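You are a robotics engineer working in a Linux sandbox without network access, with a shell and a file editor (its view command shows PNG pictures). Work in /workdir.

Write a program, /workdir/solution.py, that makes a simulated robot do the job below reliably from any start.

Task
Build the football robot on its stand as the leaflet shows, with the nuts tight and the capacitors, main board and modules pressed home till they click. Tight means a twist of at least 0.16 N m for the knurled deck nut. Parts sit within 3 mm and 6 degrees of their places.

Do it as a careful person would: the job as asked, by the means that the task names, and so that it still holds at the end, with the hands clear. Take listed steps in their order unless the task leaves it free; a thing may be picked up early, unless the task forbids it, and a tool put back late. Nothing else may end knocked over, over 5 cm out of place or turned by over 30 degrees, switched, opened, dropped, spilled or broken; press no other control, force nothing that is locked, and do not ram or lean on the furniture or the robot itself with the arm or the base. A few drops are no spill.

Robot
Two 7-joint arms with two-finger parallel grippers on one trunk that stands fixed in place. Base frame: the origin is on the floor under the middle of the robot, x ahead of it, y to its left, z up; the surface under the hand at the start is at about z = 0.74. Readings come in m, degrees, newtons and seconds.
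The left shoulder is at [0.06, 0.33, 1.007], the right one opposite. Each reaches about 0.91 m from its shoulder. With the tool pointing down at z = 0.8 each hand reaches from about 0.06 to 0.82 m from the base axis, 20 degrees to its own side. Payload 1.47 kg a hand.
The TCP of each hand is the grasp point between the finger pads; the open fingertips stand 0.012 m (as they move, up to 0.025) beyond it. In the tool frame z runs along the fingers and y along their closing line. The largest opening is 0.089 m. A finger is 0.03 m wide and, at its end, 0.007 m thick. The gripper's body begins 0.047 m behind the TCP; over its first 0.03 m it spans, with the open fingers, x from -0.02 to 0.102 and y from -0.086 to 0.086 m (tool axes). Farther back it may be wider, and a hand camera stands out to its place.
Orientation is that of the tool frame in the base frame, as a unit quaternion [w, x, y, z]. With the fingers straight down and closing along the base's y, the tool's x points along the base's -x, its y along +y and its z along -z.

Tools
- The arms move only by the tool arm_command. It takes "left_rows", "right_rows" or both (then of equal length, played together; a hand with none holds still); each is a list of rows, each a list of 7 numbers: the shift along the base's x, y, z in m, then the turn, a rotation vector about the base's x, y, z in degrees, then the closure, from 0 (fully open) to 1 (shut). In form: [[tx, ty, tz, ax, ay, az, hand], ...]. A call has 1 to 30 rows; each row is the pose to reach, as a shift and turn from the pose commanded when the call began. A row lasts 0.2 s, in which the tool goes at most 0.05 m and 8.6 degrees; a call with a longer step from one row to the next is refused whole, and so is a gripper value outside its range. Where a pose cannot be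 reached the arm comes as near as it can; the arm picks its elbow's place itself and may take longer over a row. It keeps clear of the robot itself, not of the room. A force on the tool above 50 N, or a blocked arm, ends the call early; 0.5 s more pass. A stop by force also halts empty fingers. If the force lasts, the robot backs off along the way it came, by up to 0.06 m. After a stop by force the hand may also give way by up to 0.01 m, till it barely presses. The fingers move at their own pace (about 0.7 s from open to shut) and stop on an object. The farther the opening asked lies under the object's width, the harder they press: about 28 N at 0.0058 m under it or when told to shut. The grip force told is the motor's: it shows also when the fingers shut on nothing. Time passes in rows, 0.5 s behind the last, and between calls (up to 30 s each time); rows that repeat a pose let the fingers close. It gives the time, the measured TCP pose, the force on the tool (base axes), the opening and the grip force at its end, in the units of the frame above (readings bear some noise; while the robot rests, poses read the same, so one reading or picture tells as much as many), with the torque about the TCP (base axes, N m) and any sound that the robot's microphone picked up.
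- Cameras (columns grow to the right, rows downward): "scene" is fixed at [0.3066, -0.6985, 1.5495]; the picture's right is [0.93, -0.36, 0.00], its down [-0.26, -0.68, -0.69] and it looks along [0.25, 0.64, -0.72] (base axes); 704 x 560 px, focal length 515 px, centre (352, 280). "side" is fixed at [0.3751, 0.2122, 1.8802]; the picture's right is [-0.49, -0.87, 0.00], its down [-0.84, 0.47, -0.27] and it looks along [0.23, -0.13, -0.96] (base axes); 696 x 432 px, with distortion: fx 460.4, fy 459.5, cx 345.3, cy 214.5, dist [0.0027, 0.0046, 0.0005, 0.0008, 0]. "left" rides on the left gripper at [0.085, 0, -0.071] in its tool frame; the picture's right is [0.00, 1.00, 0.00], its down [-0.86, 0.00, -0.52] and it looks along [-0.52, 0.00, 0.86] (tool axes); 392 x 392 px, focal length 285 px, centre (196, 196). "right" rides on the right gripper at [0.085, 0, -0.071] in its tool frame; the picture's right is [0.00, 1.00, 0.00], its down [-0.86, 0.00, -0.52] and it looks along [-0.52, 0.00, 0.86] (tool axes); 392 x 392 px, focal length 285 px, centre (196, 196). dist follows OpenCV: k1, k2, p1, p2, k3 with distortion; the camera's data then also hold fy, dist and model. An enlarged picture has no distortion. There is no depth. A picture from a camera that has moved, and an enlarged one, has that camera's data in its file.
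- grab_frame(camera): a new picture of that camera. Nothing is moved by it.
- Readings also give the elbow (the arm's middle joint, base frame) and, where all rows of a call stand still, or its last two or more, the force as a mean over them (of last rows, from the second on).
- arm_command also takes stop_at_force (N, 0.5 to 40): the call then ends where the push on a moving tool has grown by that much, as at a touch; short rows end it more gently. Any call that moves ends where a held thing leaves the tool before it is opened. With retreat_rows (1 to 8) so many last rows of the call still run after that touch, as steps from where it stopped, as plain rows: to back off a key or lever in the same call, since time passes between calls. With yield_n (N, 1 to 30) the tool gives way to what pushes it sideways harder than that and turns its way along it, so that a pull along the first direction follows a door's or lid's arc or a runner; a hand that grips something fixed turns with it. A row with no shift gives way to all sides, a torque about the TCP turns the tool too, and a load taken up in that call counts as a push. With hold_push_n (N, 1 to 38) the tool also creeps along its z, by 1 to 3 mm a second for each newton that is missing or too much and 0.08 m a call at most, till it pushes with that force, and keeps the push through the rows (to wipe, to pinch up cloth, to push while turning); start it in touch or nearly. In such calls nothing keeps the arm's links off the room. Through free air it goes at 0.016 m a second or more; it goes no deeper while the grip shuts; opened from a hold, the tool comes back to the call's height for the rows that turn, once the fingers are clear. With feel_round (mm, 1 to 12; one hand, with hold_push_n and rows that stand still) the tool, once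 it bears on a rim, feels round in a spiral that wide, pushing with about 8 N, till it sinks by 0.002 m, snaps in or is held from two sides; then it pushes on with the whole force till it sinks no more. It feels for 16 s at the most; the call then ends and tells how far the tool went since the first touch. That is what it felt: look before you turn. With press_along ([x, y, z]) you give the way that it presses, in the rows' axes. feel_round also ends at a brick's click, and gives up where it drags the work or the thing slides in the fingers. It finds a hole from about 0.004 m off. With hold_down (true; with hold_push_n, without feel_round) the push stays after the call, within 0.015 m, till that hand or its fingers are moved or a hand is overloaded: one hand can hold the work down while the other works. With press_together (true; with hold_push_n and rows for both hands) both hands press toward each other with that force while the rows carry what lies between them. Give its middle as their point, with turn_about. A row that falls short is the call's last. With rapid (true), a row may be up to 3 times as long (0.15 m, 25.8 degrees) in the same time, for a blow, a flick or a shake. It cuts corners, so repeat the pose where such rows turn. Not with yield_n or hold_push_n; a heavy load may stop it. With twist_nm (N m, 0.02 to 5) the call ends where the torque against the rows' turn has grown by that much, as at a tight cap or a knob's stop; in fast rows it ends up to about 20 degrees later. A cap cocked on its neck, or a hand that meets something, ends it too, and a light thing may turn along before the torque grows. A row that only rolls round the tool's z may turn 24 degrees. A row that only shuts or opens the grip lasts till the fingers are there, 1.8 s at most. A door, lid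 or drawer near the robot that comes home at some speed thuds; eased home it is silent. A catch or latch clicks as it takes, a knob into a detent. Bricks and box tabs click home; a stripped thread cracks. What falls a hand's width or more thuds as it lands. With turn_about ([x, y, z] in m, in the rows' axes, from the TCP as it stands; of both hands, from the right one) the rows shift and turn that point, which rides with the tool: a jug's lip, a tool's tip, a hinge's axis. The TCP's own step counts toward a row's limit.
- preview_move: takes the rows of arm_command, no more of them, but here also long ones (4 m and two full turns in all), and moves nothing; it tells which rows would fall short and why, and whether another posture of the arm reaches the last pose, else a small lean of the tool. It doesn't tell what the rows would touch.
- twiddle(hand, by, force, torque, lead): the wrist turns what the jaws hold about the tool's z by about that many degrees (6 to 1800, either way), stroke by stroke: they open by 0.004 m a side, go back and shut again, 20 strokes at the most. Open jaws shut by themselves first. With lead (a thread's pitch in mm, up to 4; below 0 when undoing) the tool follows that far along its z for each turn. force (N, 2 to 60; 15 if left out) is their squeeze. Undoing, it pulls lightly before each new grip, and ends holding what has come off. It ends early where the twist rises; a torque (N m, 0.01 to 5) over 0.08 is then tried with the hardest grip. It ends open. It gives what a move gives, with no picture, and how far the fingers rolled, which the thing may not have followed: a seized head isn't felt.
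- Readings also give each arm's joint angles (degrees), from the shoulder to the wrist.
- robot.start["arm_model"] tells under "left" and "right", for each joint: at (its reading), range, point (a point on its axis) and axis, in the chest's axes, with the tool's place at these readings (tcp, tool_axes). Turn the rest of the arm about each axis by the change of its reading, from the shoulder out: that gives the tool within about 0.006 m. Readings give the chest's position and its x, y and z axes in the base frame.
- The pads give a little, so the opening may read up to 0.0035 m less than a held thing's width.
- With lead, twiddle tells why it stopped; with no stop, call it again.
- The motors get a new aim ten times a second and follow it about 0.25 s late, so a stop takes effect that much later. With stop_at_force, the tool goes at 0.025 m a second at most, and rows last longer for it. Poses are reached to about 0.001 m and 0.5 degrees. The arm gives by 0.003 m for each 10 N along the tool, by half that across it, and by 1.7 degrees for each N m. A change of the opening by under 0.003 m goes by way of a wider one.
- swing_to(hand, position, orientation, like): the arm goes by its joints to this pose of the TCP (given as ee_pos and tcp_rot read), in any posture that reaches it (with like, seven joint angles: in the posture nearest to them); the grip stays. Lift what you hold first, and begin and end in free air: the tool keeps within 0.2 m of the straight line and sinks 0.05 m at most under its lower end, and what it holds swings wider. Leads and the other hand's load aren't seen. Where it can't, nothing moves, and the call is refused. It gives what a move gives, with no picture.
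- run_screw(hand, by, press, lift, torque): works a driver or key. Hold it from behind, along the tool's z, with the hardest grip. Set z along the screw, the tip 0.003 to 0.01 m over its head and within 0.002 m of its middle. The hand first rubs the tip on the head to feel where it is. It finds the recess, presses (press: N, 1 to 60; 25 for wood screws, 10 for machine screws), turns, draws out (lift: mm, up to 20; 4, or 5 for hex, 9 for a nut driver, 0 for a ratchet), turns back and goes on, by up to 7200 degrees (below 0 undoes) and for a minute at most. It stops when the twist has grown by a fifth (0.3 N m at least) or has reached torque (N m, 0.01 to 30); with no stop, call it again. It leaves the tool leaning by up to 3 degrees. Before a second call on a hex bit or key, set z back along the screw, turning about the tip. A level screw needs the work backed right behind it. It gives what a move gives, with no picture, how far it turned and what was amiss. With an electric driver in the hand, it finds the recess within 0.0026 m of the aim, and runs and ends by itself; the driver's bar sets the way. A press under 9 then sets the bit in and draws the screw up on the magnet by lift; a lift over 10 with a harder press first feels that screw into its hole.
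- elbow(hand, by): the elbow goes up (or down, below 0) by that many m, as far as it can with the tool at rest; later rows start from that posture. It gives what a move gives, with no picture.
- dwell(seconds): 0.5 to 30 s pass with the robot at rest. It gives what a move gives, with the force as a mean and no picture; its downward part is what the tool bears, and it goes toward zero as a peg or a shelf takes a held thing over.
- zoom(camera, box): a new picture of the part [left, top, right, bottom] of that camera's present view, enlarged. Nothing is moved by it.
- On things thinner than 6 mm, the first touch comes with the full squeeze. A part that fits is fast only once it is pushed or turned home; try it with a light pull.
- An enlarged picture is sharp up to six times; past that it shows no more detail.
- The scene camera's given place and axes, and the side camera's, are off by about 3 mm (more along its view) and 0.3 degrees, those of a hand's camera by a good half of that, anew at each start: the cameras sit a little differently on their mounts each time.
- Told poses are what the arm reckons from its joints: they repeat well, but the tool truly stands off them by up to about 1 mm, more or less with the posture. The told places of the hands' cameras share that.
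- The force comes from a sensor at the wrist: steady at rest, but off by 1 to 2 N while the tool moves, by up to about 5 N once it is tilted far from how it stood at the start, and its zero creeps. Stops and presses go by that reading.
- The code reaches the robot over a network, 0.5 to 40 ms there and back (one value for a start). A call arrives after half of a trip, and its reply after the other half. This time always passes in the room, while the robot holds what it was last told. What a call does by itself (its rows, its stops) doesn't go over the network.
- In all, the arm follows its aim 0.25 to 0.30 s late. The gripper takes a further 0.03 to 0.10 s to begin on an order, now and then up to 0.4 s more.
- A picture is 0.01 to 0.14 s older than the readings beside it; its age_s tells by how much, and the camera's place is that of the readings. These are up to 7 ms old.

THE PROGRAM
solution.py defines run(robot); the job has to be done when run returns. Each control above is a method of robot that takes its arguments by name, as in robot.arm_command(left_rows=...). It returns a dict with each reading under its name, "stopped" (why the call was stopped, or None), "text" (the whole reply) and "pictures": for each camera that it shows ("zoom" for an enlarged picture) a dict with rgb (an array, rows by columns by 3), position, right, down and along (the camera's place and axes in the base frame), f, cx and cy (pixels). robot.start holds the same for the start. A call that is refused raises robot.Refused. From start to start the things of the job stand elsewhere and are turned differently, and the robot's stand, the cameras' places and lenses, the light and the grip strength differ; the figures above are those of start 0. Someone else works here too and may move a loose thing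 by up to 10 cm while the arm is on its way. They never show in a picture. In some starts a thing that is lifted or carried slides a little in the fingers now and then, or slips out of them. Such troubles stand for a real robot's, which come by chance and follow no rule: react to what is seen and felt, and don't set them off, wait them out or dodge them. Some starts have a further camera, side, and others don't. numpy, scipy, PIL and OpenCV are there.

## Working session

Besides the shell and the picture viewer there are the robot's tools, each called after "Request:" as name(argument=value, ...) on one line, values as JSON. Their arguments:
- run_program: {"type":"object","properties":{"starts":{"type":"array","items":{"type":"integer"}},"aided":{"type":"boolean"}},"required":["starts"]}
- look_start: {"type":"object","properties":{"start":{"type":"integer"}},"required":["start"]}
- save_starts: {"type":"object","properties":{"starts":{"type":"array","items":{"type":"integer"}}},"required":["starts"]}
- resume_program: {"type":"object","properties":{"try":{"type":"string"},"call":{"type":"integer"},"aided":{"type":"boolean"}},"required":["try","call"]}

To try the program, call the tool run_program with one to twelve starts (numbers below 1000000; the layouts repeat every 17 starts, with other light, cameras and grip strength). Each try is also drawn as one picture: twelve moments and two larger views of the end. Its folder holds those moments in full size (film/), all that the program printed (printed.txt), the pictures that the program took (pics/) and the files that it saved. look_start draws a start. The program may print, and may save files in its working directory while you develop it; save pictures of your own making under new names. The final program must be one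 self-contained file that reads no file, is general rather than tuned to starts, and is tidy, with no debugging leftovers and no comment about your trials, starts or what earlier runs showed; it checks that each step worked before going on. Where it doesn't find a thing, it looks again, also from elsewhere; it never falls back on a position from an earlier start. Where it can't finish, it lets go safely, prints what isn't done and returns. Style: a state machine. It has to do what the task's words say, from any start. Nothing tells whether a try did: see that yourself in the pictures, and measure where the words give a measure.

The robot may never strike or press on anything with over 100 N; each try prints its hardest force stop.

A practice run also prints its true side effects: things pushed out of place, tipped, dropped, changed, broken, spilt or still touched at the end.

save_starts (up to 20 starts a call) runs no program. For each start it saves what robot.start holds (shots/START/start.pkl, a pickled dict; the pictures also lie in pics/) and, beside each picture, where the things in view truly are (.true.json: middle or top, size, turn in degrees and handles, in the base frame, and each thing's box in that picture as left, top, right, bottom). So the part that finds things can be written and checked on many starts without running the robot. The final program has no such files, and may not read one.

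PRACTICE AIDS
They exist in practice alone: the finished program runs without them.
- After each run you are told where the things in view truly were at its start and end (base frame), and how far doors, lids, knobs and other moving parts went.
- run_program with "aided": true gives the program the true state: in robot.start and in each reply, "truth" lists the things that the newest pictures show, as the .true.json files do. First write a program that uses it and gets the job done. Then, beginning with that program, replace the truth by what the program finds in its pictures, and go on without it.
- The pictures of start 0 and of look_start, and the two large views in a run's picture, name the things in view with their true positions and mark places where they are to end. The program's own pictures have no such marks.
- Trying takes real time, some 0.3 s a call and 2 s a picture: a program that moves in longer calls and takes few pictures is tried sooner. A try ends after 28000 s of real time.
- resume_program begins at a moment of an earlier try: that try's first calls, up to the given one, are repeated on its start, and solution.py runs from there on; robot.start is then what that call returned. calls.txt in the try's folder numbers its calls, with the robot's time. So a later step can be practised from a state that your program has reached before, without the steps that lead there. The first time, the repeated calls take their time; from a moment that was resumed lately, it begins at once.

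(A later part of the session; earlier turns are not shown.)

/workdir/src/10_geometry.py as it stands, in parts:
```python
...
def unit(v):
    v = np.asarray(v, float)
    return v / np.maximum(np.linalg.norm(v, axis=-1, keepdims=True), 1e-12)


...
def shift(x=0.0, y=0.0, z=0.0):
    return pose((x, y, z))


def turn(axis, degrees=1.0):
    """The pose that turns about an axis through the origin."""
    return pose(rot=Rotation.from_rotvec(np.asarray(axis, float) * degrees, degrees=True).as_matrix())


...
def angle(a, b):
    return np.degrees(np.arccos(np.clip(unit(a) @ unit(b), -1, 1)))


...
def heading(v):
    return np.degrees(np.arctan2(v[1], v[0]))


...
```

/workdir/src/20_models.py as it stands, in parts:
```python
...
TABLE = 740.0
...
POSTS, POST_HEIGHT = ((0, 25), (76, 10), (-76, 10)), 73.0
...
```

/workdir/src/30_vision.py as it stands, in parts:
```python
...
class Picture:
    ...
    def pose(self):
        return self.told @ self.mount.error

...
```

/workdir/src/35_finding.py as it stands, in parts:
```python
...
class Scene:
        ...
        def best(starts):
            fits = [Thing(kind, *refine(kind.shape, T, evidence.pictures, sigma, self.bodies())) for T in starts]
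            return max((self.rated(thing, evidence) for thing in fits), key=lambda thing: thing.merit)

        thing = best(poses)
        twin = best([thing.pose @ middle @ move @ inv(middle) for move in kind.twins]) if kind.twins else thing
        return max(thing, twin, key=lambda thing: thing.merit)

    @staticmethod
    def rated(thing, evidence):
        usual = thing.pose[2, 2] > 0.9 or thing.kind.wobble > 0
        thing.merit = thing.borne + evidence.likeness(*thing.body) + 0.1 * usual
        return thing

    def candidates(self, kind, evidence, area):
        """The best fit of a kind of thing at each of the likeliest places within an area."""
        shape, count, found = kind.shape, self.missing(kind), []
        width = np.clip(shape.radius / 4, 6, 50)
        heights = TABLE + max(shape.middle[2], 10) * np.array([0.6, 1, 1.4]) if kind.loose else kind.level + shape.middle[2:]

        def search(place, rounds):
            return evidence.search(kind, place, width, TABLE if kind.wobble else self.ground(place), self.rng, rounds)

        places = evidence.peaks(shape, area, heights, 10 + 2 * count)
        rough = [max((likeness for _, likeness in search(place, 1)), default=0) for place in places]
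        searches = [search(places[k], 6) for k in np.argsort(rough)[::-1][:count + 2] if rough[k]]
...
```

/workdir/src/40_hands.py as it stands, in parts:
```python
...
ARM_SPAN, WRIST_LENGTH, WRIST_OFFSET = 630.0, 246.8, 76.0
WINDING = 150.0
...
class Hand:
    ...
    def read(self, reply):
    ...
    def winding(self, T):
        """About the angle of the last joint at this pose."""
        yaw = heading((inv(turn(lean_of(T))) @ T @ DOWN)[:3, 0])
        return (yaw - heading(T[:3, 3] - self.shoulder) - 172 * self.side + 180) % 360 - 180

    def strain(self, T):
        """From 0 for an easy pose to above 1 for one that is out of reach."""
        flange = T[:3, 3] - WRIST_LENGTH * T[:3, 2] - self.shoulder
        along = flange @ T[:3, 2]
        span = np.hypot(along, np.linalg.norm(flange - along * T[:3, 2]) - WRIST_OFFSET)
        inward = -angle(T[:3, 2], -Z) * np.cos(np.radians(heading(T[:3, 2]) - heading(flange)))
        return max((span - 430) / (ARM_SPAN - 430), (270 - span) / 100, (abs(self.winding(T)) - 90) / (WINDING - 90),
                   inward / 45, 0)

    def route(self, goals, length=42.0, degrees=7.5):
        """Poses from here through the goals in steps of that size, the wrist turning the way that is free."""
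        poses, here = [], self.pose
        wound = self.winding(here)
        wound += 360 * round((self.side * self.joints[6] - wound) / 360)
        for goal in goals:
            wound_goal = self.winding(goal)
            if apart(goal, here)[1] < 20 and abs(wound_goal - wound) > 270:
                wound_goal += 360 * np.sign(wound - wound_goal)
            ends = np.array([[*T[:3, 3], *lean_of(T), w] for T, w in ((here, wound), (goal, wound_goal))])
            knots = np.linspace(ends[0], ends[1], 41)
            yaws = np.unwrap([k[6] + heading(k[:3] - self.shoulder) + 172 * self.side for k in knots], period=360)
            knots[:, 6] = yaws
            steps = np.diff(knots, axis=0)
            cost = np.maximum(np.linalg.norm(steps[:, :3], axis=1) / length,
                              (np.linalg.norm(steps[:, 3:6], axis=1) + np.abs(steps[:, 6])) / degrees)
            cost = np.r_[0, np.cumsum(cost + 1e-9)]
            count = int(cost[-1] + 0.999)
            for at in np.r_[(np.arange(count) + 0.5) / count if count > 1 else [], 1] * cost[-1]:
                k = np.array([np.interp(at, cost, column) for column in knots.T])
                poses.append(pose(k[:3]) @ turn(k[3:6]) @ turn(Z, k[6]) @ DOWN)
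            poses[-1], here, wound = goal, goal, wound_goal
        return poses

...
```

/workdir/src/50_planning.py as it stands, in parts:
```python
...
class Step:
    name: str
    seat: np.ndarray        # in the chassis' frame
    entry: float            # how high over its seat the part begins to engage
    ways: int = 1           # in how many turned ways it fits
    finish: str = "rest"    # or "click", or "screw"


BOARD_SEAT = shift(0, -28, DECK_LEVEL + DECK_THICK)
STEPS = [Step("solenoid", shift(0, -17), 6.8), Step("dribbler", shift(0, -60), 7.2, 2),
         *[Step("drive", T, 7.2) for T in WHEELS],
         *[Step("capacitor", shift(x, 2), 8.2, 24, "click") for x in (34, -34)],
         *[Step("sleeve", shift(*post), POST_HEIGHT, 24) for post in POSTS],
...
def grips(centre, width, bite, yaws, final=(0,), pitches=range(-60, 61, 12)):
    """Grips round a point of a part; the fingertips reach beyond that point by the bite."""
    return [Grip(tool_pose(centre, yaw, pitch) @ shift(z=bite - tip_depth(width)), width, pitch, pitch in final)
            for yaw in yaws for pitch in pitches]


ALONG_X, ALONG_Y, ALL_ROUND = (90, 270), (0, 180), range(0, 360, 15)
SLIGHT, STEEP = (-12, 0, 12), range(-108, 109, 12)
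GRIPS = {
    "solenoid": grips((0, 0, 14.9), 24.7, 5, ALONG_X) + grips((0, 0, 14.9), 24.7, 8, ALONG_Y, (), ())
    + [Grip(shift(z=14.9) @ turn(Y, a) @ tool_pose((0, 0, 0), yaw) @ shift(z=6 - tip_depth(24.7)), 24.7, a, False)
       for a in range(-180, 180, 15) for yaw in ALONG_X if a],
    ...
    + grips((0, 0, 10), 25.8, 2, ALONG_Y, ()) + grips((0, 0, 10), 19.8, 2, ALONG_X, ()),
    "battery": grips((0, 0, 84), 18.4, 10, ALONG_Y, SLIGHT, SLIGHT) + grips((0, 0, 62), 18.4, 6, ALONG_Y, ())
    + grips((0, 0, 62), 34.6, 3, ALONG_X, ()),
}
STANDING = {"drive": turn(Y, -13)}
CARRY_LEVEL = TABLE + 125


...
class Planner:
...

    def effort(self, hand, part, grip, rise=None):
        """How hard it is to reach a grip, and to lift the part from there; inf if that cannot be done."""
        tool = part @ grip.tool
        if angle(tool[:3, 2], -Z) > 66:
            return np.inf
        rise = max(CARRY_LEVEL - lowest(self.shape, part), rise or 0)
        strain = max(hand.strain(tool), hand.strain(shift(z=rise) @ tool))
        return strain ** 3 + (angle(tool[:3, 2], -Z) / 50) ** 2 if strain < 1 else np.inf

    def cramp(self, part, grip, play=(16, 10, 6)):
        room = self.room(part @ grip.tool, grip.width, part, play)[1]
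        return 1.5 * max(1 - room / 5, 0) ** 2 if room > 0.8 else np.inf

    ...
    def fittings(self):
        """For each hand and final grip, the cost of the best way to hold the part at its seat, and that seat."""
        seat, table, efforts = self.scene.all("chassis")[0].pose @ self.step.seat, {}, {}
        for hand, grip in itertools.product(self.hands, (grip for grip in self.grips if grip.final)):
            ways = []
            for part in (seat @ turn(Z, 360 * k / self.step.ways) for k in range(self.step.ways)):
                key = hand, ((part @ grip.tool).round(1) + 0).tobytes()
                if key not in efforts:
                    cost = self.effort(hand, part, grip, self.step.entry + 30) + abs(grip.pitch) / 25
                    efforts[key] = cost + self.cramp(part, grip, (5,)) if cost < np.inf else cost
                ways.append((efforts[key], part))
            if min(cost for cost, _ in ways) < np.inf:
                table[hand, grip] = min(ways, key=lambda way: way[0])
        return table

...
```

View /tmp/m1.png

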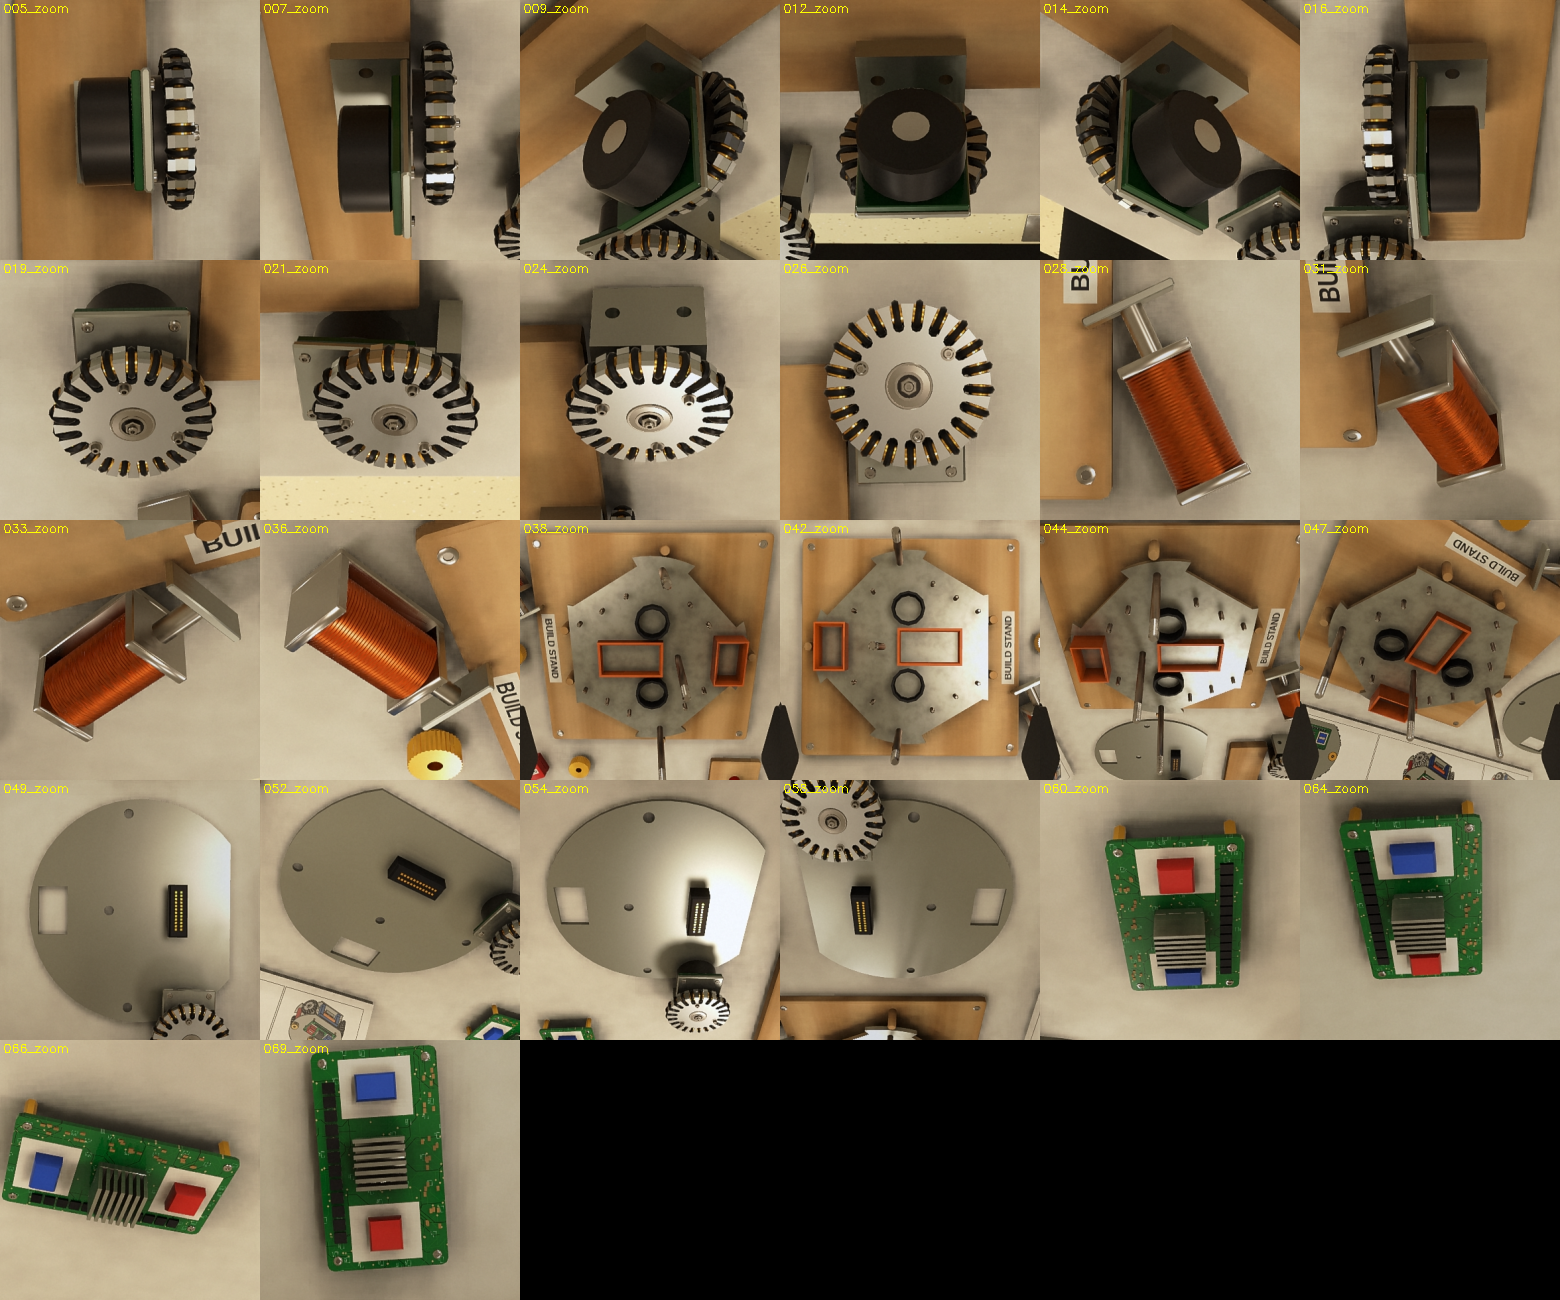

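View /tmp/m.png

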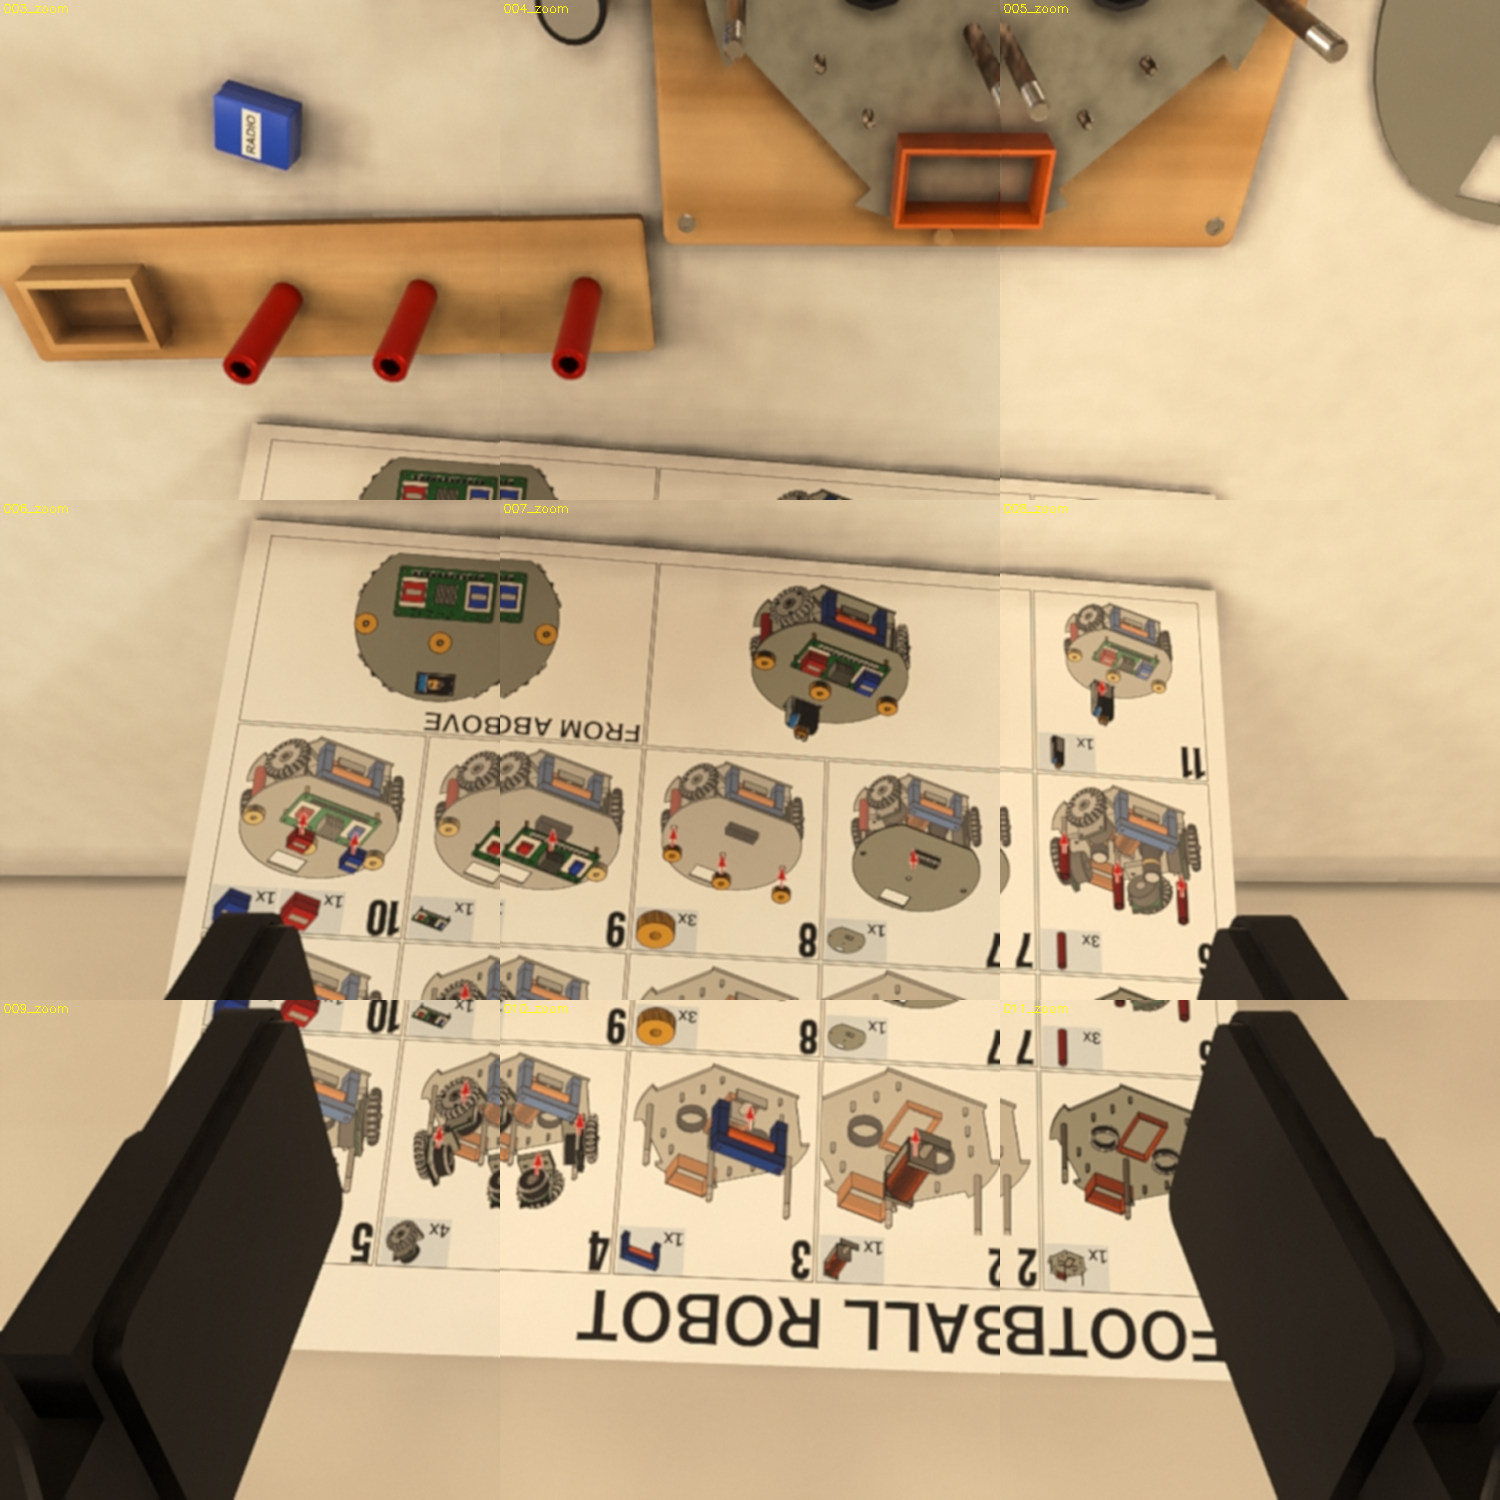

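```bash
cd /workdir && python - <<'E'
import re
p='src/40_hands.py'; s=open(p).read()
old=s[s.index("    def strain(self, T):"):s.index("    def route(self")]
new='''    def stretch(self, T):
        """From 0 for an easy place and lean to above 1 for one that is out of reach."""
        flange = T[:3, 3] - WRIST_LENGTH * T[:3, 2] - self.shoulder
        along = flange @ T[:3, 2]
        span = np.hypot(along, np.linalg.norm(flange - along * T[:3, 2]) - WRIST_OFFSET)
        inward = -angle(T[:3, 2], -Z) * np.cos(np.radians(heading(T[:3, 2]) - heading(flange)))
        return max((span - 430) / (ARM_SPAN - 430), (270 - span) / 100, inward / 45, 0)

    def strain(self, T):
        """The stretch, or likewise how near the wrist is to the end of its turn."""
        return max(self.stretch(T), (abs(self.winding(T)) - 90) / (WINDING - 90))

    def leaned(self, T, degrees, pivot):
        """The pose turned about a point so that the fingers point farther away from the shoulder."""
        return pose(pivot) @ turn(unit(np.cross(pivot - self.shoulder, Z)), degrees) @ pose(-pivot) @ T

    def eased(self, T):
        """The pose with just so much lean that it is in easy reach."""
        return min((self.leaned(T, degrees, T[:3, 3]) for degrees in range(0, 46, 2)), key=lambda S: max(self.stretch(S), 0.9))

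'''
s=s.replace(old,new)
open(p,'w').write(s)

p='src/50_planning.py'; s=open(p).read()
s=s.replace('''grips((0, 0, 14.9), 24.7, 5, ALONG_X) + grips((0, 0, 14.9), 24.7, 8, ALONG_Y, (), ())
''','''grips((0, 0, 14.9), 24.7, 5, ALONG_X)
''')
s=s.replace('''    "battery": grips((0, 0, 84), 18.4, 10, ALONG_Y, SLIGHT, SLIGHT) + grips((0, 0, 62), 18.4, 6, ALONG_Y, ())
    + grips((0, 0, 62), 34.6, 3, ALONG_X, ()),''','''    "battery": grips((0, 0, 84), 18.4, 10, ALONG_Y, SLIGHT, SLIGHT) + grips((0, 0, 62), 18.4, 6, ALONG_Y, ())
    + grips((0, 0, 86), 34.8, 8, ALONG_X, range(-36, 37, 12), range(-36, 37, 12)) + grips((0, 0, 62), 34.8, 3, ALONG_X, ()),''')
s=s.replace("CARRY_LEVEL = TABLE + 125\n","HOVER, LIFT = 70.0, 45.0\n")
old=s[s.index("    def effort("):s.index("    def cramp(")]
new='''    @staticmethod
    def effort(hand, part, grip, rise=LIFT):
        """How hard it is to reach a grip, and to lift the part from there; inf if that cannot be done."""
        tool = part @ grip.tool
        if angle(tool[:3, 2], -Z) > 66:
            return np.inf
        strain = max(hand.strain(tool), hand.stretch(shift(z=rise) @ tool), hand.stretch(tool @ shift(z=-HOVER)))
        return strain ** 3 + (angle(tool[:3, 2], -Z) / 50) ** 2 if strain < 1 else np.inf

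'''
s=s.replace(old,new)
s=s.replace("self.effort(hand, part, grip, self.step.entry + 30) + abs(grip.pitch) / 25","self.effort(hand, part, grip, self.step.rise) + abs(grip.pitch) / 25")
s=s.replace('''    finish: str = "rest"    # or "click", or "screw"
''','''    finish: str = "rest"    # or "click", or "screw"

    @property
    def rise(self):
        """How high over its seat the part is free of the robot."""
        return max(self.entry, POST_HEIGHT - self.seat[2, 3]) + 12
''')
open(p,'w').write(s)
E
python dev/t_plan.py 009_start17 009_start18 2>&1 | cut -c1-260; cat runs/009_start17/calls.txt | head -20; cat runs/006_start13/printed.txt | head -40
```

```text
009_start17
  solenoid  [r w25 p0 lean 0>0 room 8.0>1.9 s 0.1>0.6 t0.3]
  dribbler  [r w16 p0 lean 1>0 room 8.0>5.5 s 0.0>0.4 t0.1]
  drive  [l w57 p60 lean 35>47 room 8.0>8.0 s 0.4>0.7 t1.2] [r w36 p0 lean 13>0 room 8.0>4.8 s 0.5>0.8 t0.0]
  drive  [l w57 p-60 lean 34>47 room 8.0>8.0 s 0.7>0.3 t1.1] [l w36 p12 lean 18>12 room 8.0>5.5 s 0.0>0.8 t0.0]
  drive  [l w57 p108 lean 13>13 room 8.0>8.0 s 1.0>0.1 t0.8] [l w57 p60 lean 35>47 room 8.0>8.0 s 0.1>0.5 t1.1] [r w36 p0 lean 13>0 room 8.0>5.5 s 0.2>0.5 t0.1]
  drive  [l w36 p0 lean 13>0 room 8.0>5.5 s 0.4>0.6 t0.2]
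  capacitor  [r w22 p0 lean 1>0 room 8.0>2.6 s 0.0>0.6 t0.3]
  capacitor  [r w22 p0 lean 0>0 room 6.9>2.6 s 0.5>0.8 t0.5]
  sleeve  [r w13 p12 lean 12>12 room 8.0>5.5 s 0.7>0.5 t1.1]
  sleeve  [r w13 p12 lean 12>12 room 8.0>5.5 s 0.8>0.3 t1.3]
  sleeve  [r w13 p12 lean 12>12 room 8.0>5.5 s 0.7>0.6 t1.1]
  deck  [l w14 p0 lean 0>0 room 4.4>5.5 s 0.4>0.8 t0.1]
  nut  [r w23 p0 lean 1>0 room 4.0>2.7 s 0.2>0.8 t0.7]
  nut  [r w23 p0 lean 0>0 room 4.3>2.7 s 0.2>0.6 t0.9]
  nut  [r w23 p0 lean 0>0 room 4.2>2.7 s 0.0>0.9 t1.4]
  board  [l w22 p0 lean 0>0 room 8.0>5.5 s 0.7>0.9 t0.1]
  gyro  [r w23 p0 lean 0>0 room 6.5>1.8 s 0.0>0.5 t0.1]
  radio  [r w26 p0 lean 0>0 room 6.8>1.9 s 0.7>0.7 t0.1]
  battery  [r w35 p12 lean 11>12 room 8.0>5.5 s 0.4>0.8 t0.1]
009_start18
  solenoid  [r w25 p0 lean 0>0 room 8.0>1.9 s 0.5>0.0 t0.1]
  dribbler  [r w16 p0 lean 0>0 room 8.0>5.5 s 0.0>0.0 t0.2]
  drive  [l w57 p-96 lean 1>1 room 4.4>8.0 s 0.6>0.0 t1.3] [l w57 p60 lean 35>47 room 8.0>8.0 s 0.3>0.4 t1.1] [r w36 p0 lean 13>0 room 8.0>4.8 s 0.9>0.3 t0.1]
  drive  [l w57 p60 lean 34>47 room 8.0>8.0 s 0.2>0.4 t1.0] [r w36 p0 lean 13>0 room 8.0>4.8 s 0.2>0.4 t0.1]
  drive  [r w57 p-48 lean 45>35 room 8.0>8.0 s 0.4>0.3 t1.5] [r w36 p0 lean 13>0 room 8.0>5.5 s 0.1>0.0 t0.2]
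  drive  [r w57 p-60 lean 35>47 room 8.0>8.0 s 0.0>0.2 t1.5] [r w36 p0 lean 13>0 room 8.0>5.5 s 0.2>0.1 t0.2]
  capacitor  [r w22 p0 lean 0>0 room 8.0>2.6 s 0.2>0.1 t0.4]
  capacitor  [r w22 p0 lean 0>0 room 8.0>2.6 s 0.9>0.2 t0.2]
  sleeve  [r w13 p0 lean 0>0 room 8.0>5.5 s 0.2>0.3 t1.1]
  sleeve  [r w13 p0 lean 0>0 room 8.0>5.4 s 0.1>0.0 t1.3]
  sleeve  [r w13 p0 lean 1>0 room 8.0>5.5 s 0.2>0.4 t1.2]
  deck  [l w14 p0 lean 0>0 room 4.8>5.5 s 0.3>0.6 t0.1]
  nut  [r w23 p0 lean 0>0 room 4.1>2.7 s 0.9>0.3 t0.7]
  nut  [r w23 p0 lean 0>0 room 4.0>2.7 s 0.7>0.1 t0.7]
  nut  [r w23 p0 lean 0>0 room 4.1>2.7 s 0.0>0.4 t0.4]
  board  [l w22 p0 lean 0>0 room 8.0>5.5 s 0.0>0.6 t0.0]
  gyro  [r w23 p0 lean 1>0 room 6.0>1.8 s 0.0>0.0 t0.0]
  radio  [r w26 p0 lean 1>0 room 6.4>1.9 s 0.3>0.1 t0.0]
  battery  NO PLAN [ 754. -460.  755.] tilt 90 t0.2
1 5.2 s arm_command
2 10.2 s arm_command
3 13.1 s arm_command
4 13.1 s zoom
5 13.2 s zoom
6 14.9 s arm_command
7 14.9 s zoom
8 15.0 s zoom
9 16.7 s arm_command
10 16.8 s zoom
11 16.8 s zoom
12 18.5 s arm_command
13 18.6 s zoom
14 18.6 s zoom
15 22.9 s arm_command
16 22.9 s grab_frame
17 28.9 s arm_command
18 31.9 s arm_command
19 31.9 s zoom
20 31.9 s zoom
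time: 14.7
left_ee_pos: [0.4498, 0.1004, 1.0005]
left_tcp_rot: [0.0, 0.708, -0.707, -0.001]
left_wrist_force: [-0.3, -0.4, 0.0]
left_mean force: [-0.05, -0.11, 0.25]
left_wrist_torque: [0.05, -0.04, 0.01]
left_opening: 0.0889
left_finger_force: 0.0
left_joint angles: [79.0, -6.4, -46.5, 116.1, -5.0, 68.4, -55.4]
left_elbow: [0.0979, 0.3341, 1.3021]
right_ee_pos: [0.4503, -0.1253, 1.066]
right_tcp_rot: [0.348, -0.615, 0.615, 0.35]
right_wrist_force: [0.7, 0.2, 0.9]
right_mean force: [0.91, 0.53, 0.89]
right_wrist_torque: [-0.15, 0.06, 0.09]
right_opening: 0.0889
right_finger_force: 0.1
right_joint angles: [15.5, -14.4, -12.5, 131.2, 60.1, 72.6, 68.6]
right_elbow: [0.0409, -0.3471, 1.3039]
right joints allow a turn about the tool's z of: [100.0, -240.0]
chest position: [-0.0001, -0.0001, 1.0071]
chest axes: [[1.0, 0.0, 0.0], [0.0, 1.0, 0.0], [0.0, 0.0, 1.0]]
270 0 [0.45, 0.0994, 0.9999] [-0.002, 0.708, 0.706, 0.001] 0.0889 0.1
270 0.35 [0.45, 0.0997, 0.9997] [0.004, 0.708, 0.707, -0.001] 0.0581 0.1
270 0.55 [0.4501, 0.0995, 0.9997] [-0.002, 0.708, 0.707, 0.0] 0.04 0.1
270 0.75 [0.4501, 0.0995, 0.9997] [-0.002, 0.708, 0.707, 0.0] 0.022 0.1
270 1.0 [0.4499, 0.0996, 0.9996] [0.003, 0.705, 0.71, 0.001] 0.0 22.4
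180 0 [0.4501, 0.0997, 0.9997] [0.0, 1.0, -0.001, 0.0] 0.0889 0.0
180 1.0 [0.4501, 0.0997, 0.9997] [0.0, 1.0, -0.001, 0.0] 0.0 23.3
0.9 0.0079;0.8 0.018;0.7 0.0268;0.6 0.0361;0.5 0.0449;0.4 0.0528;0.3 0.062;0.2 0.0708;0.1 0.0801;0 0.0889;
```

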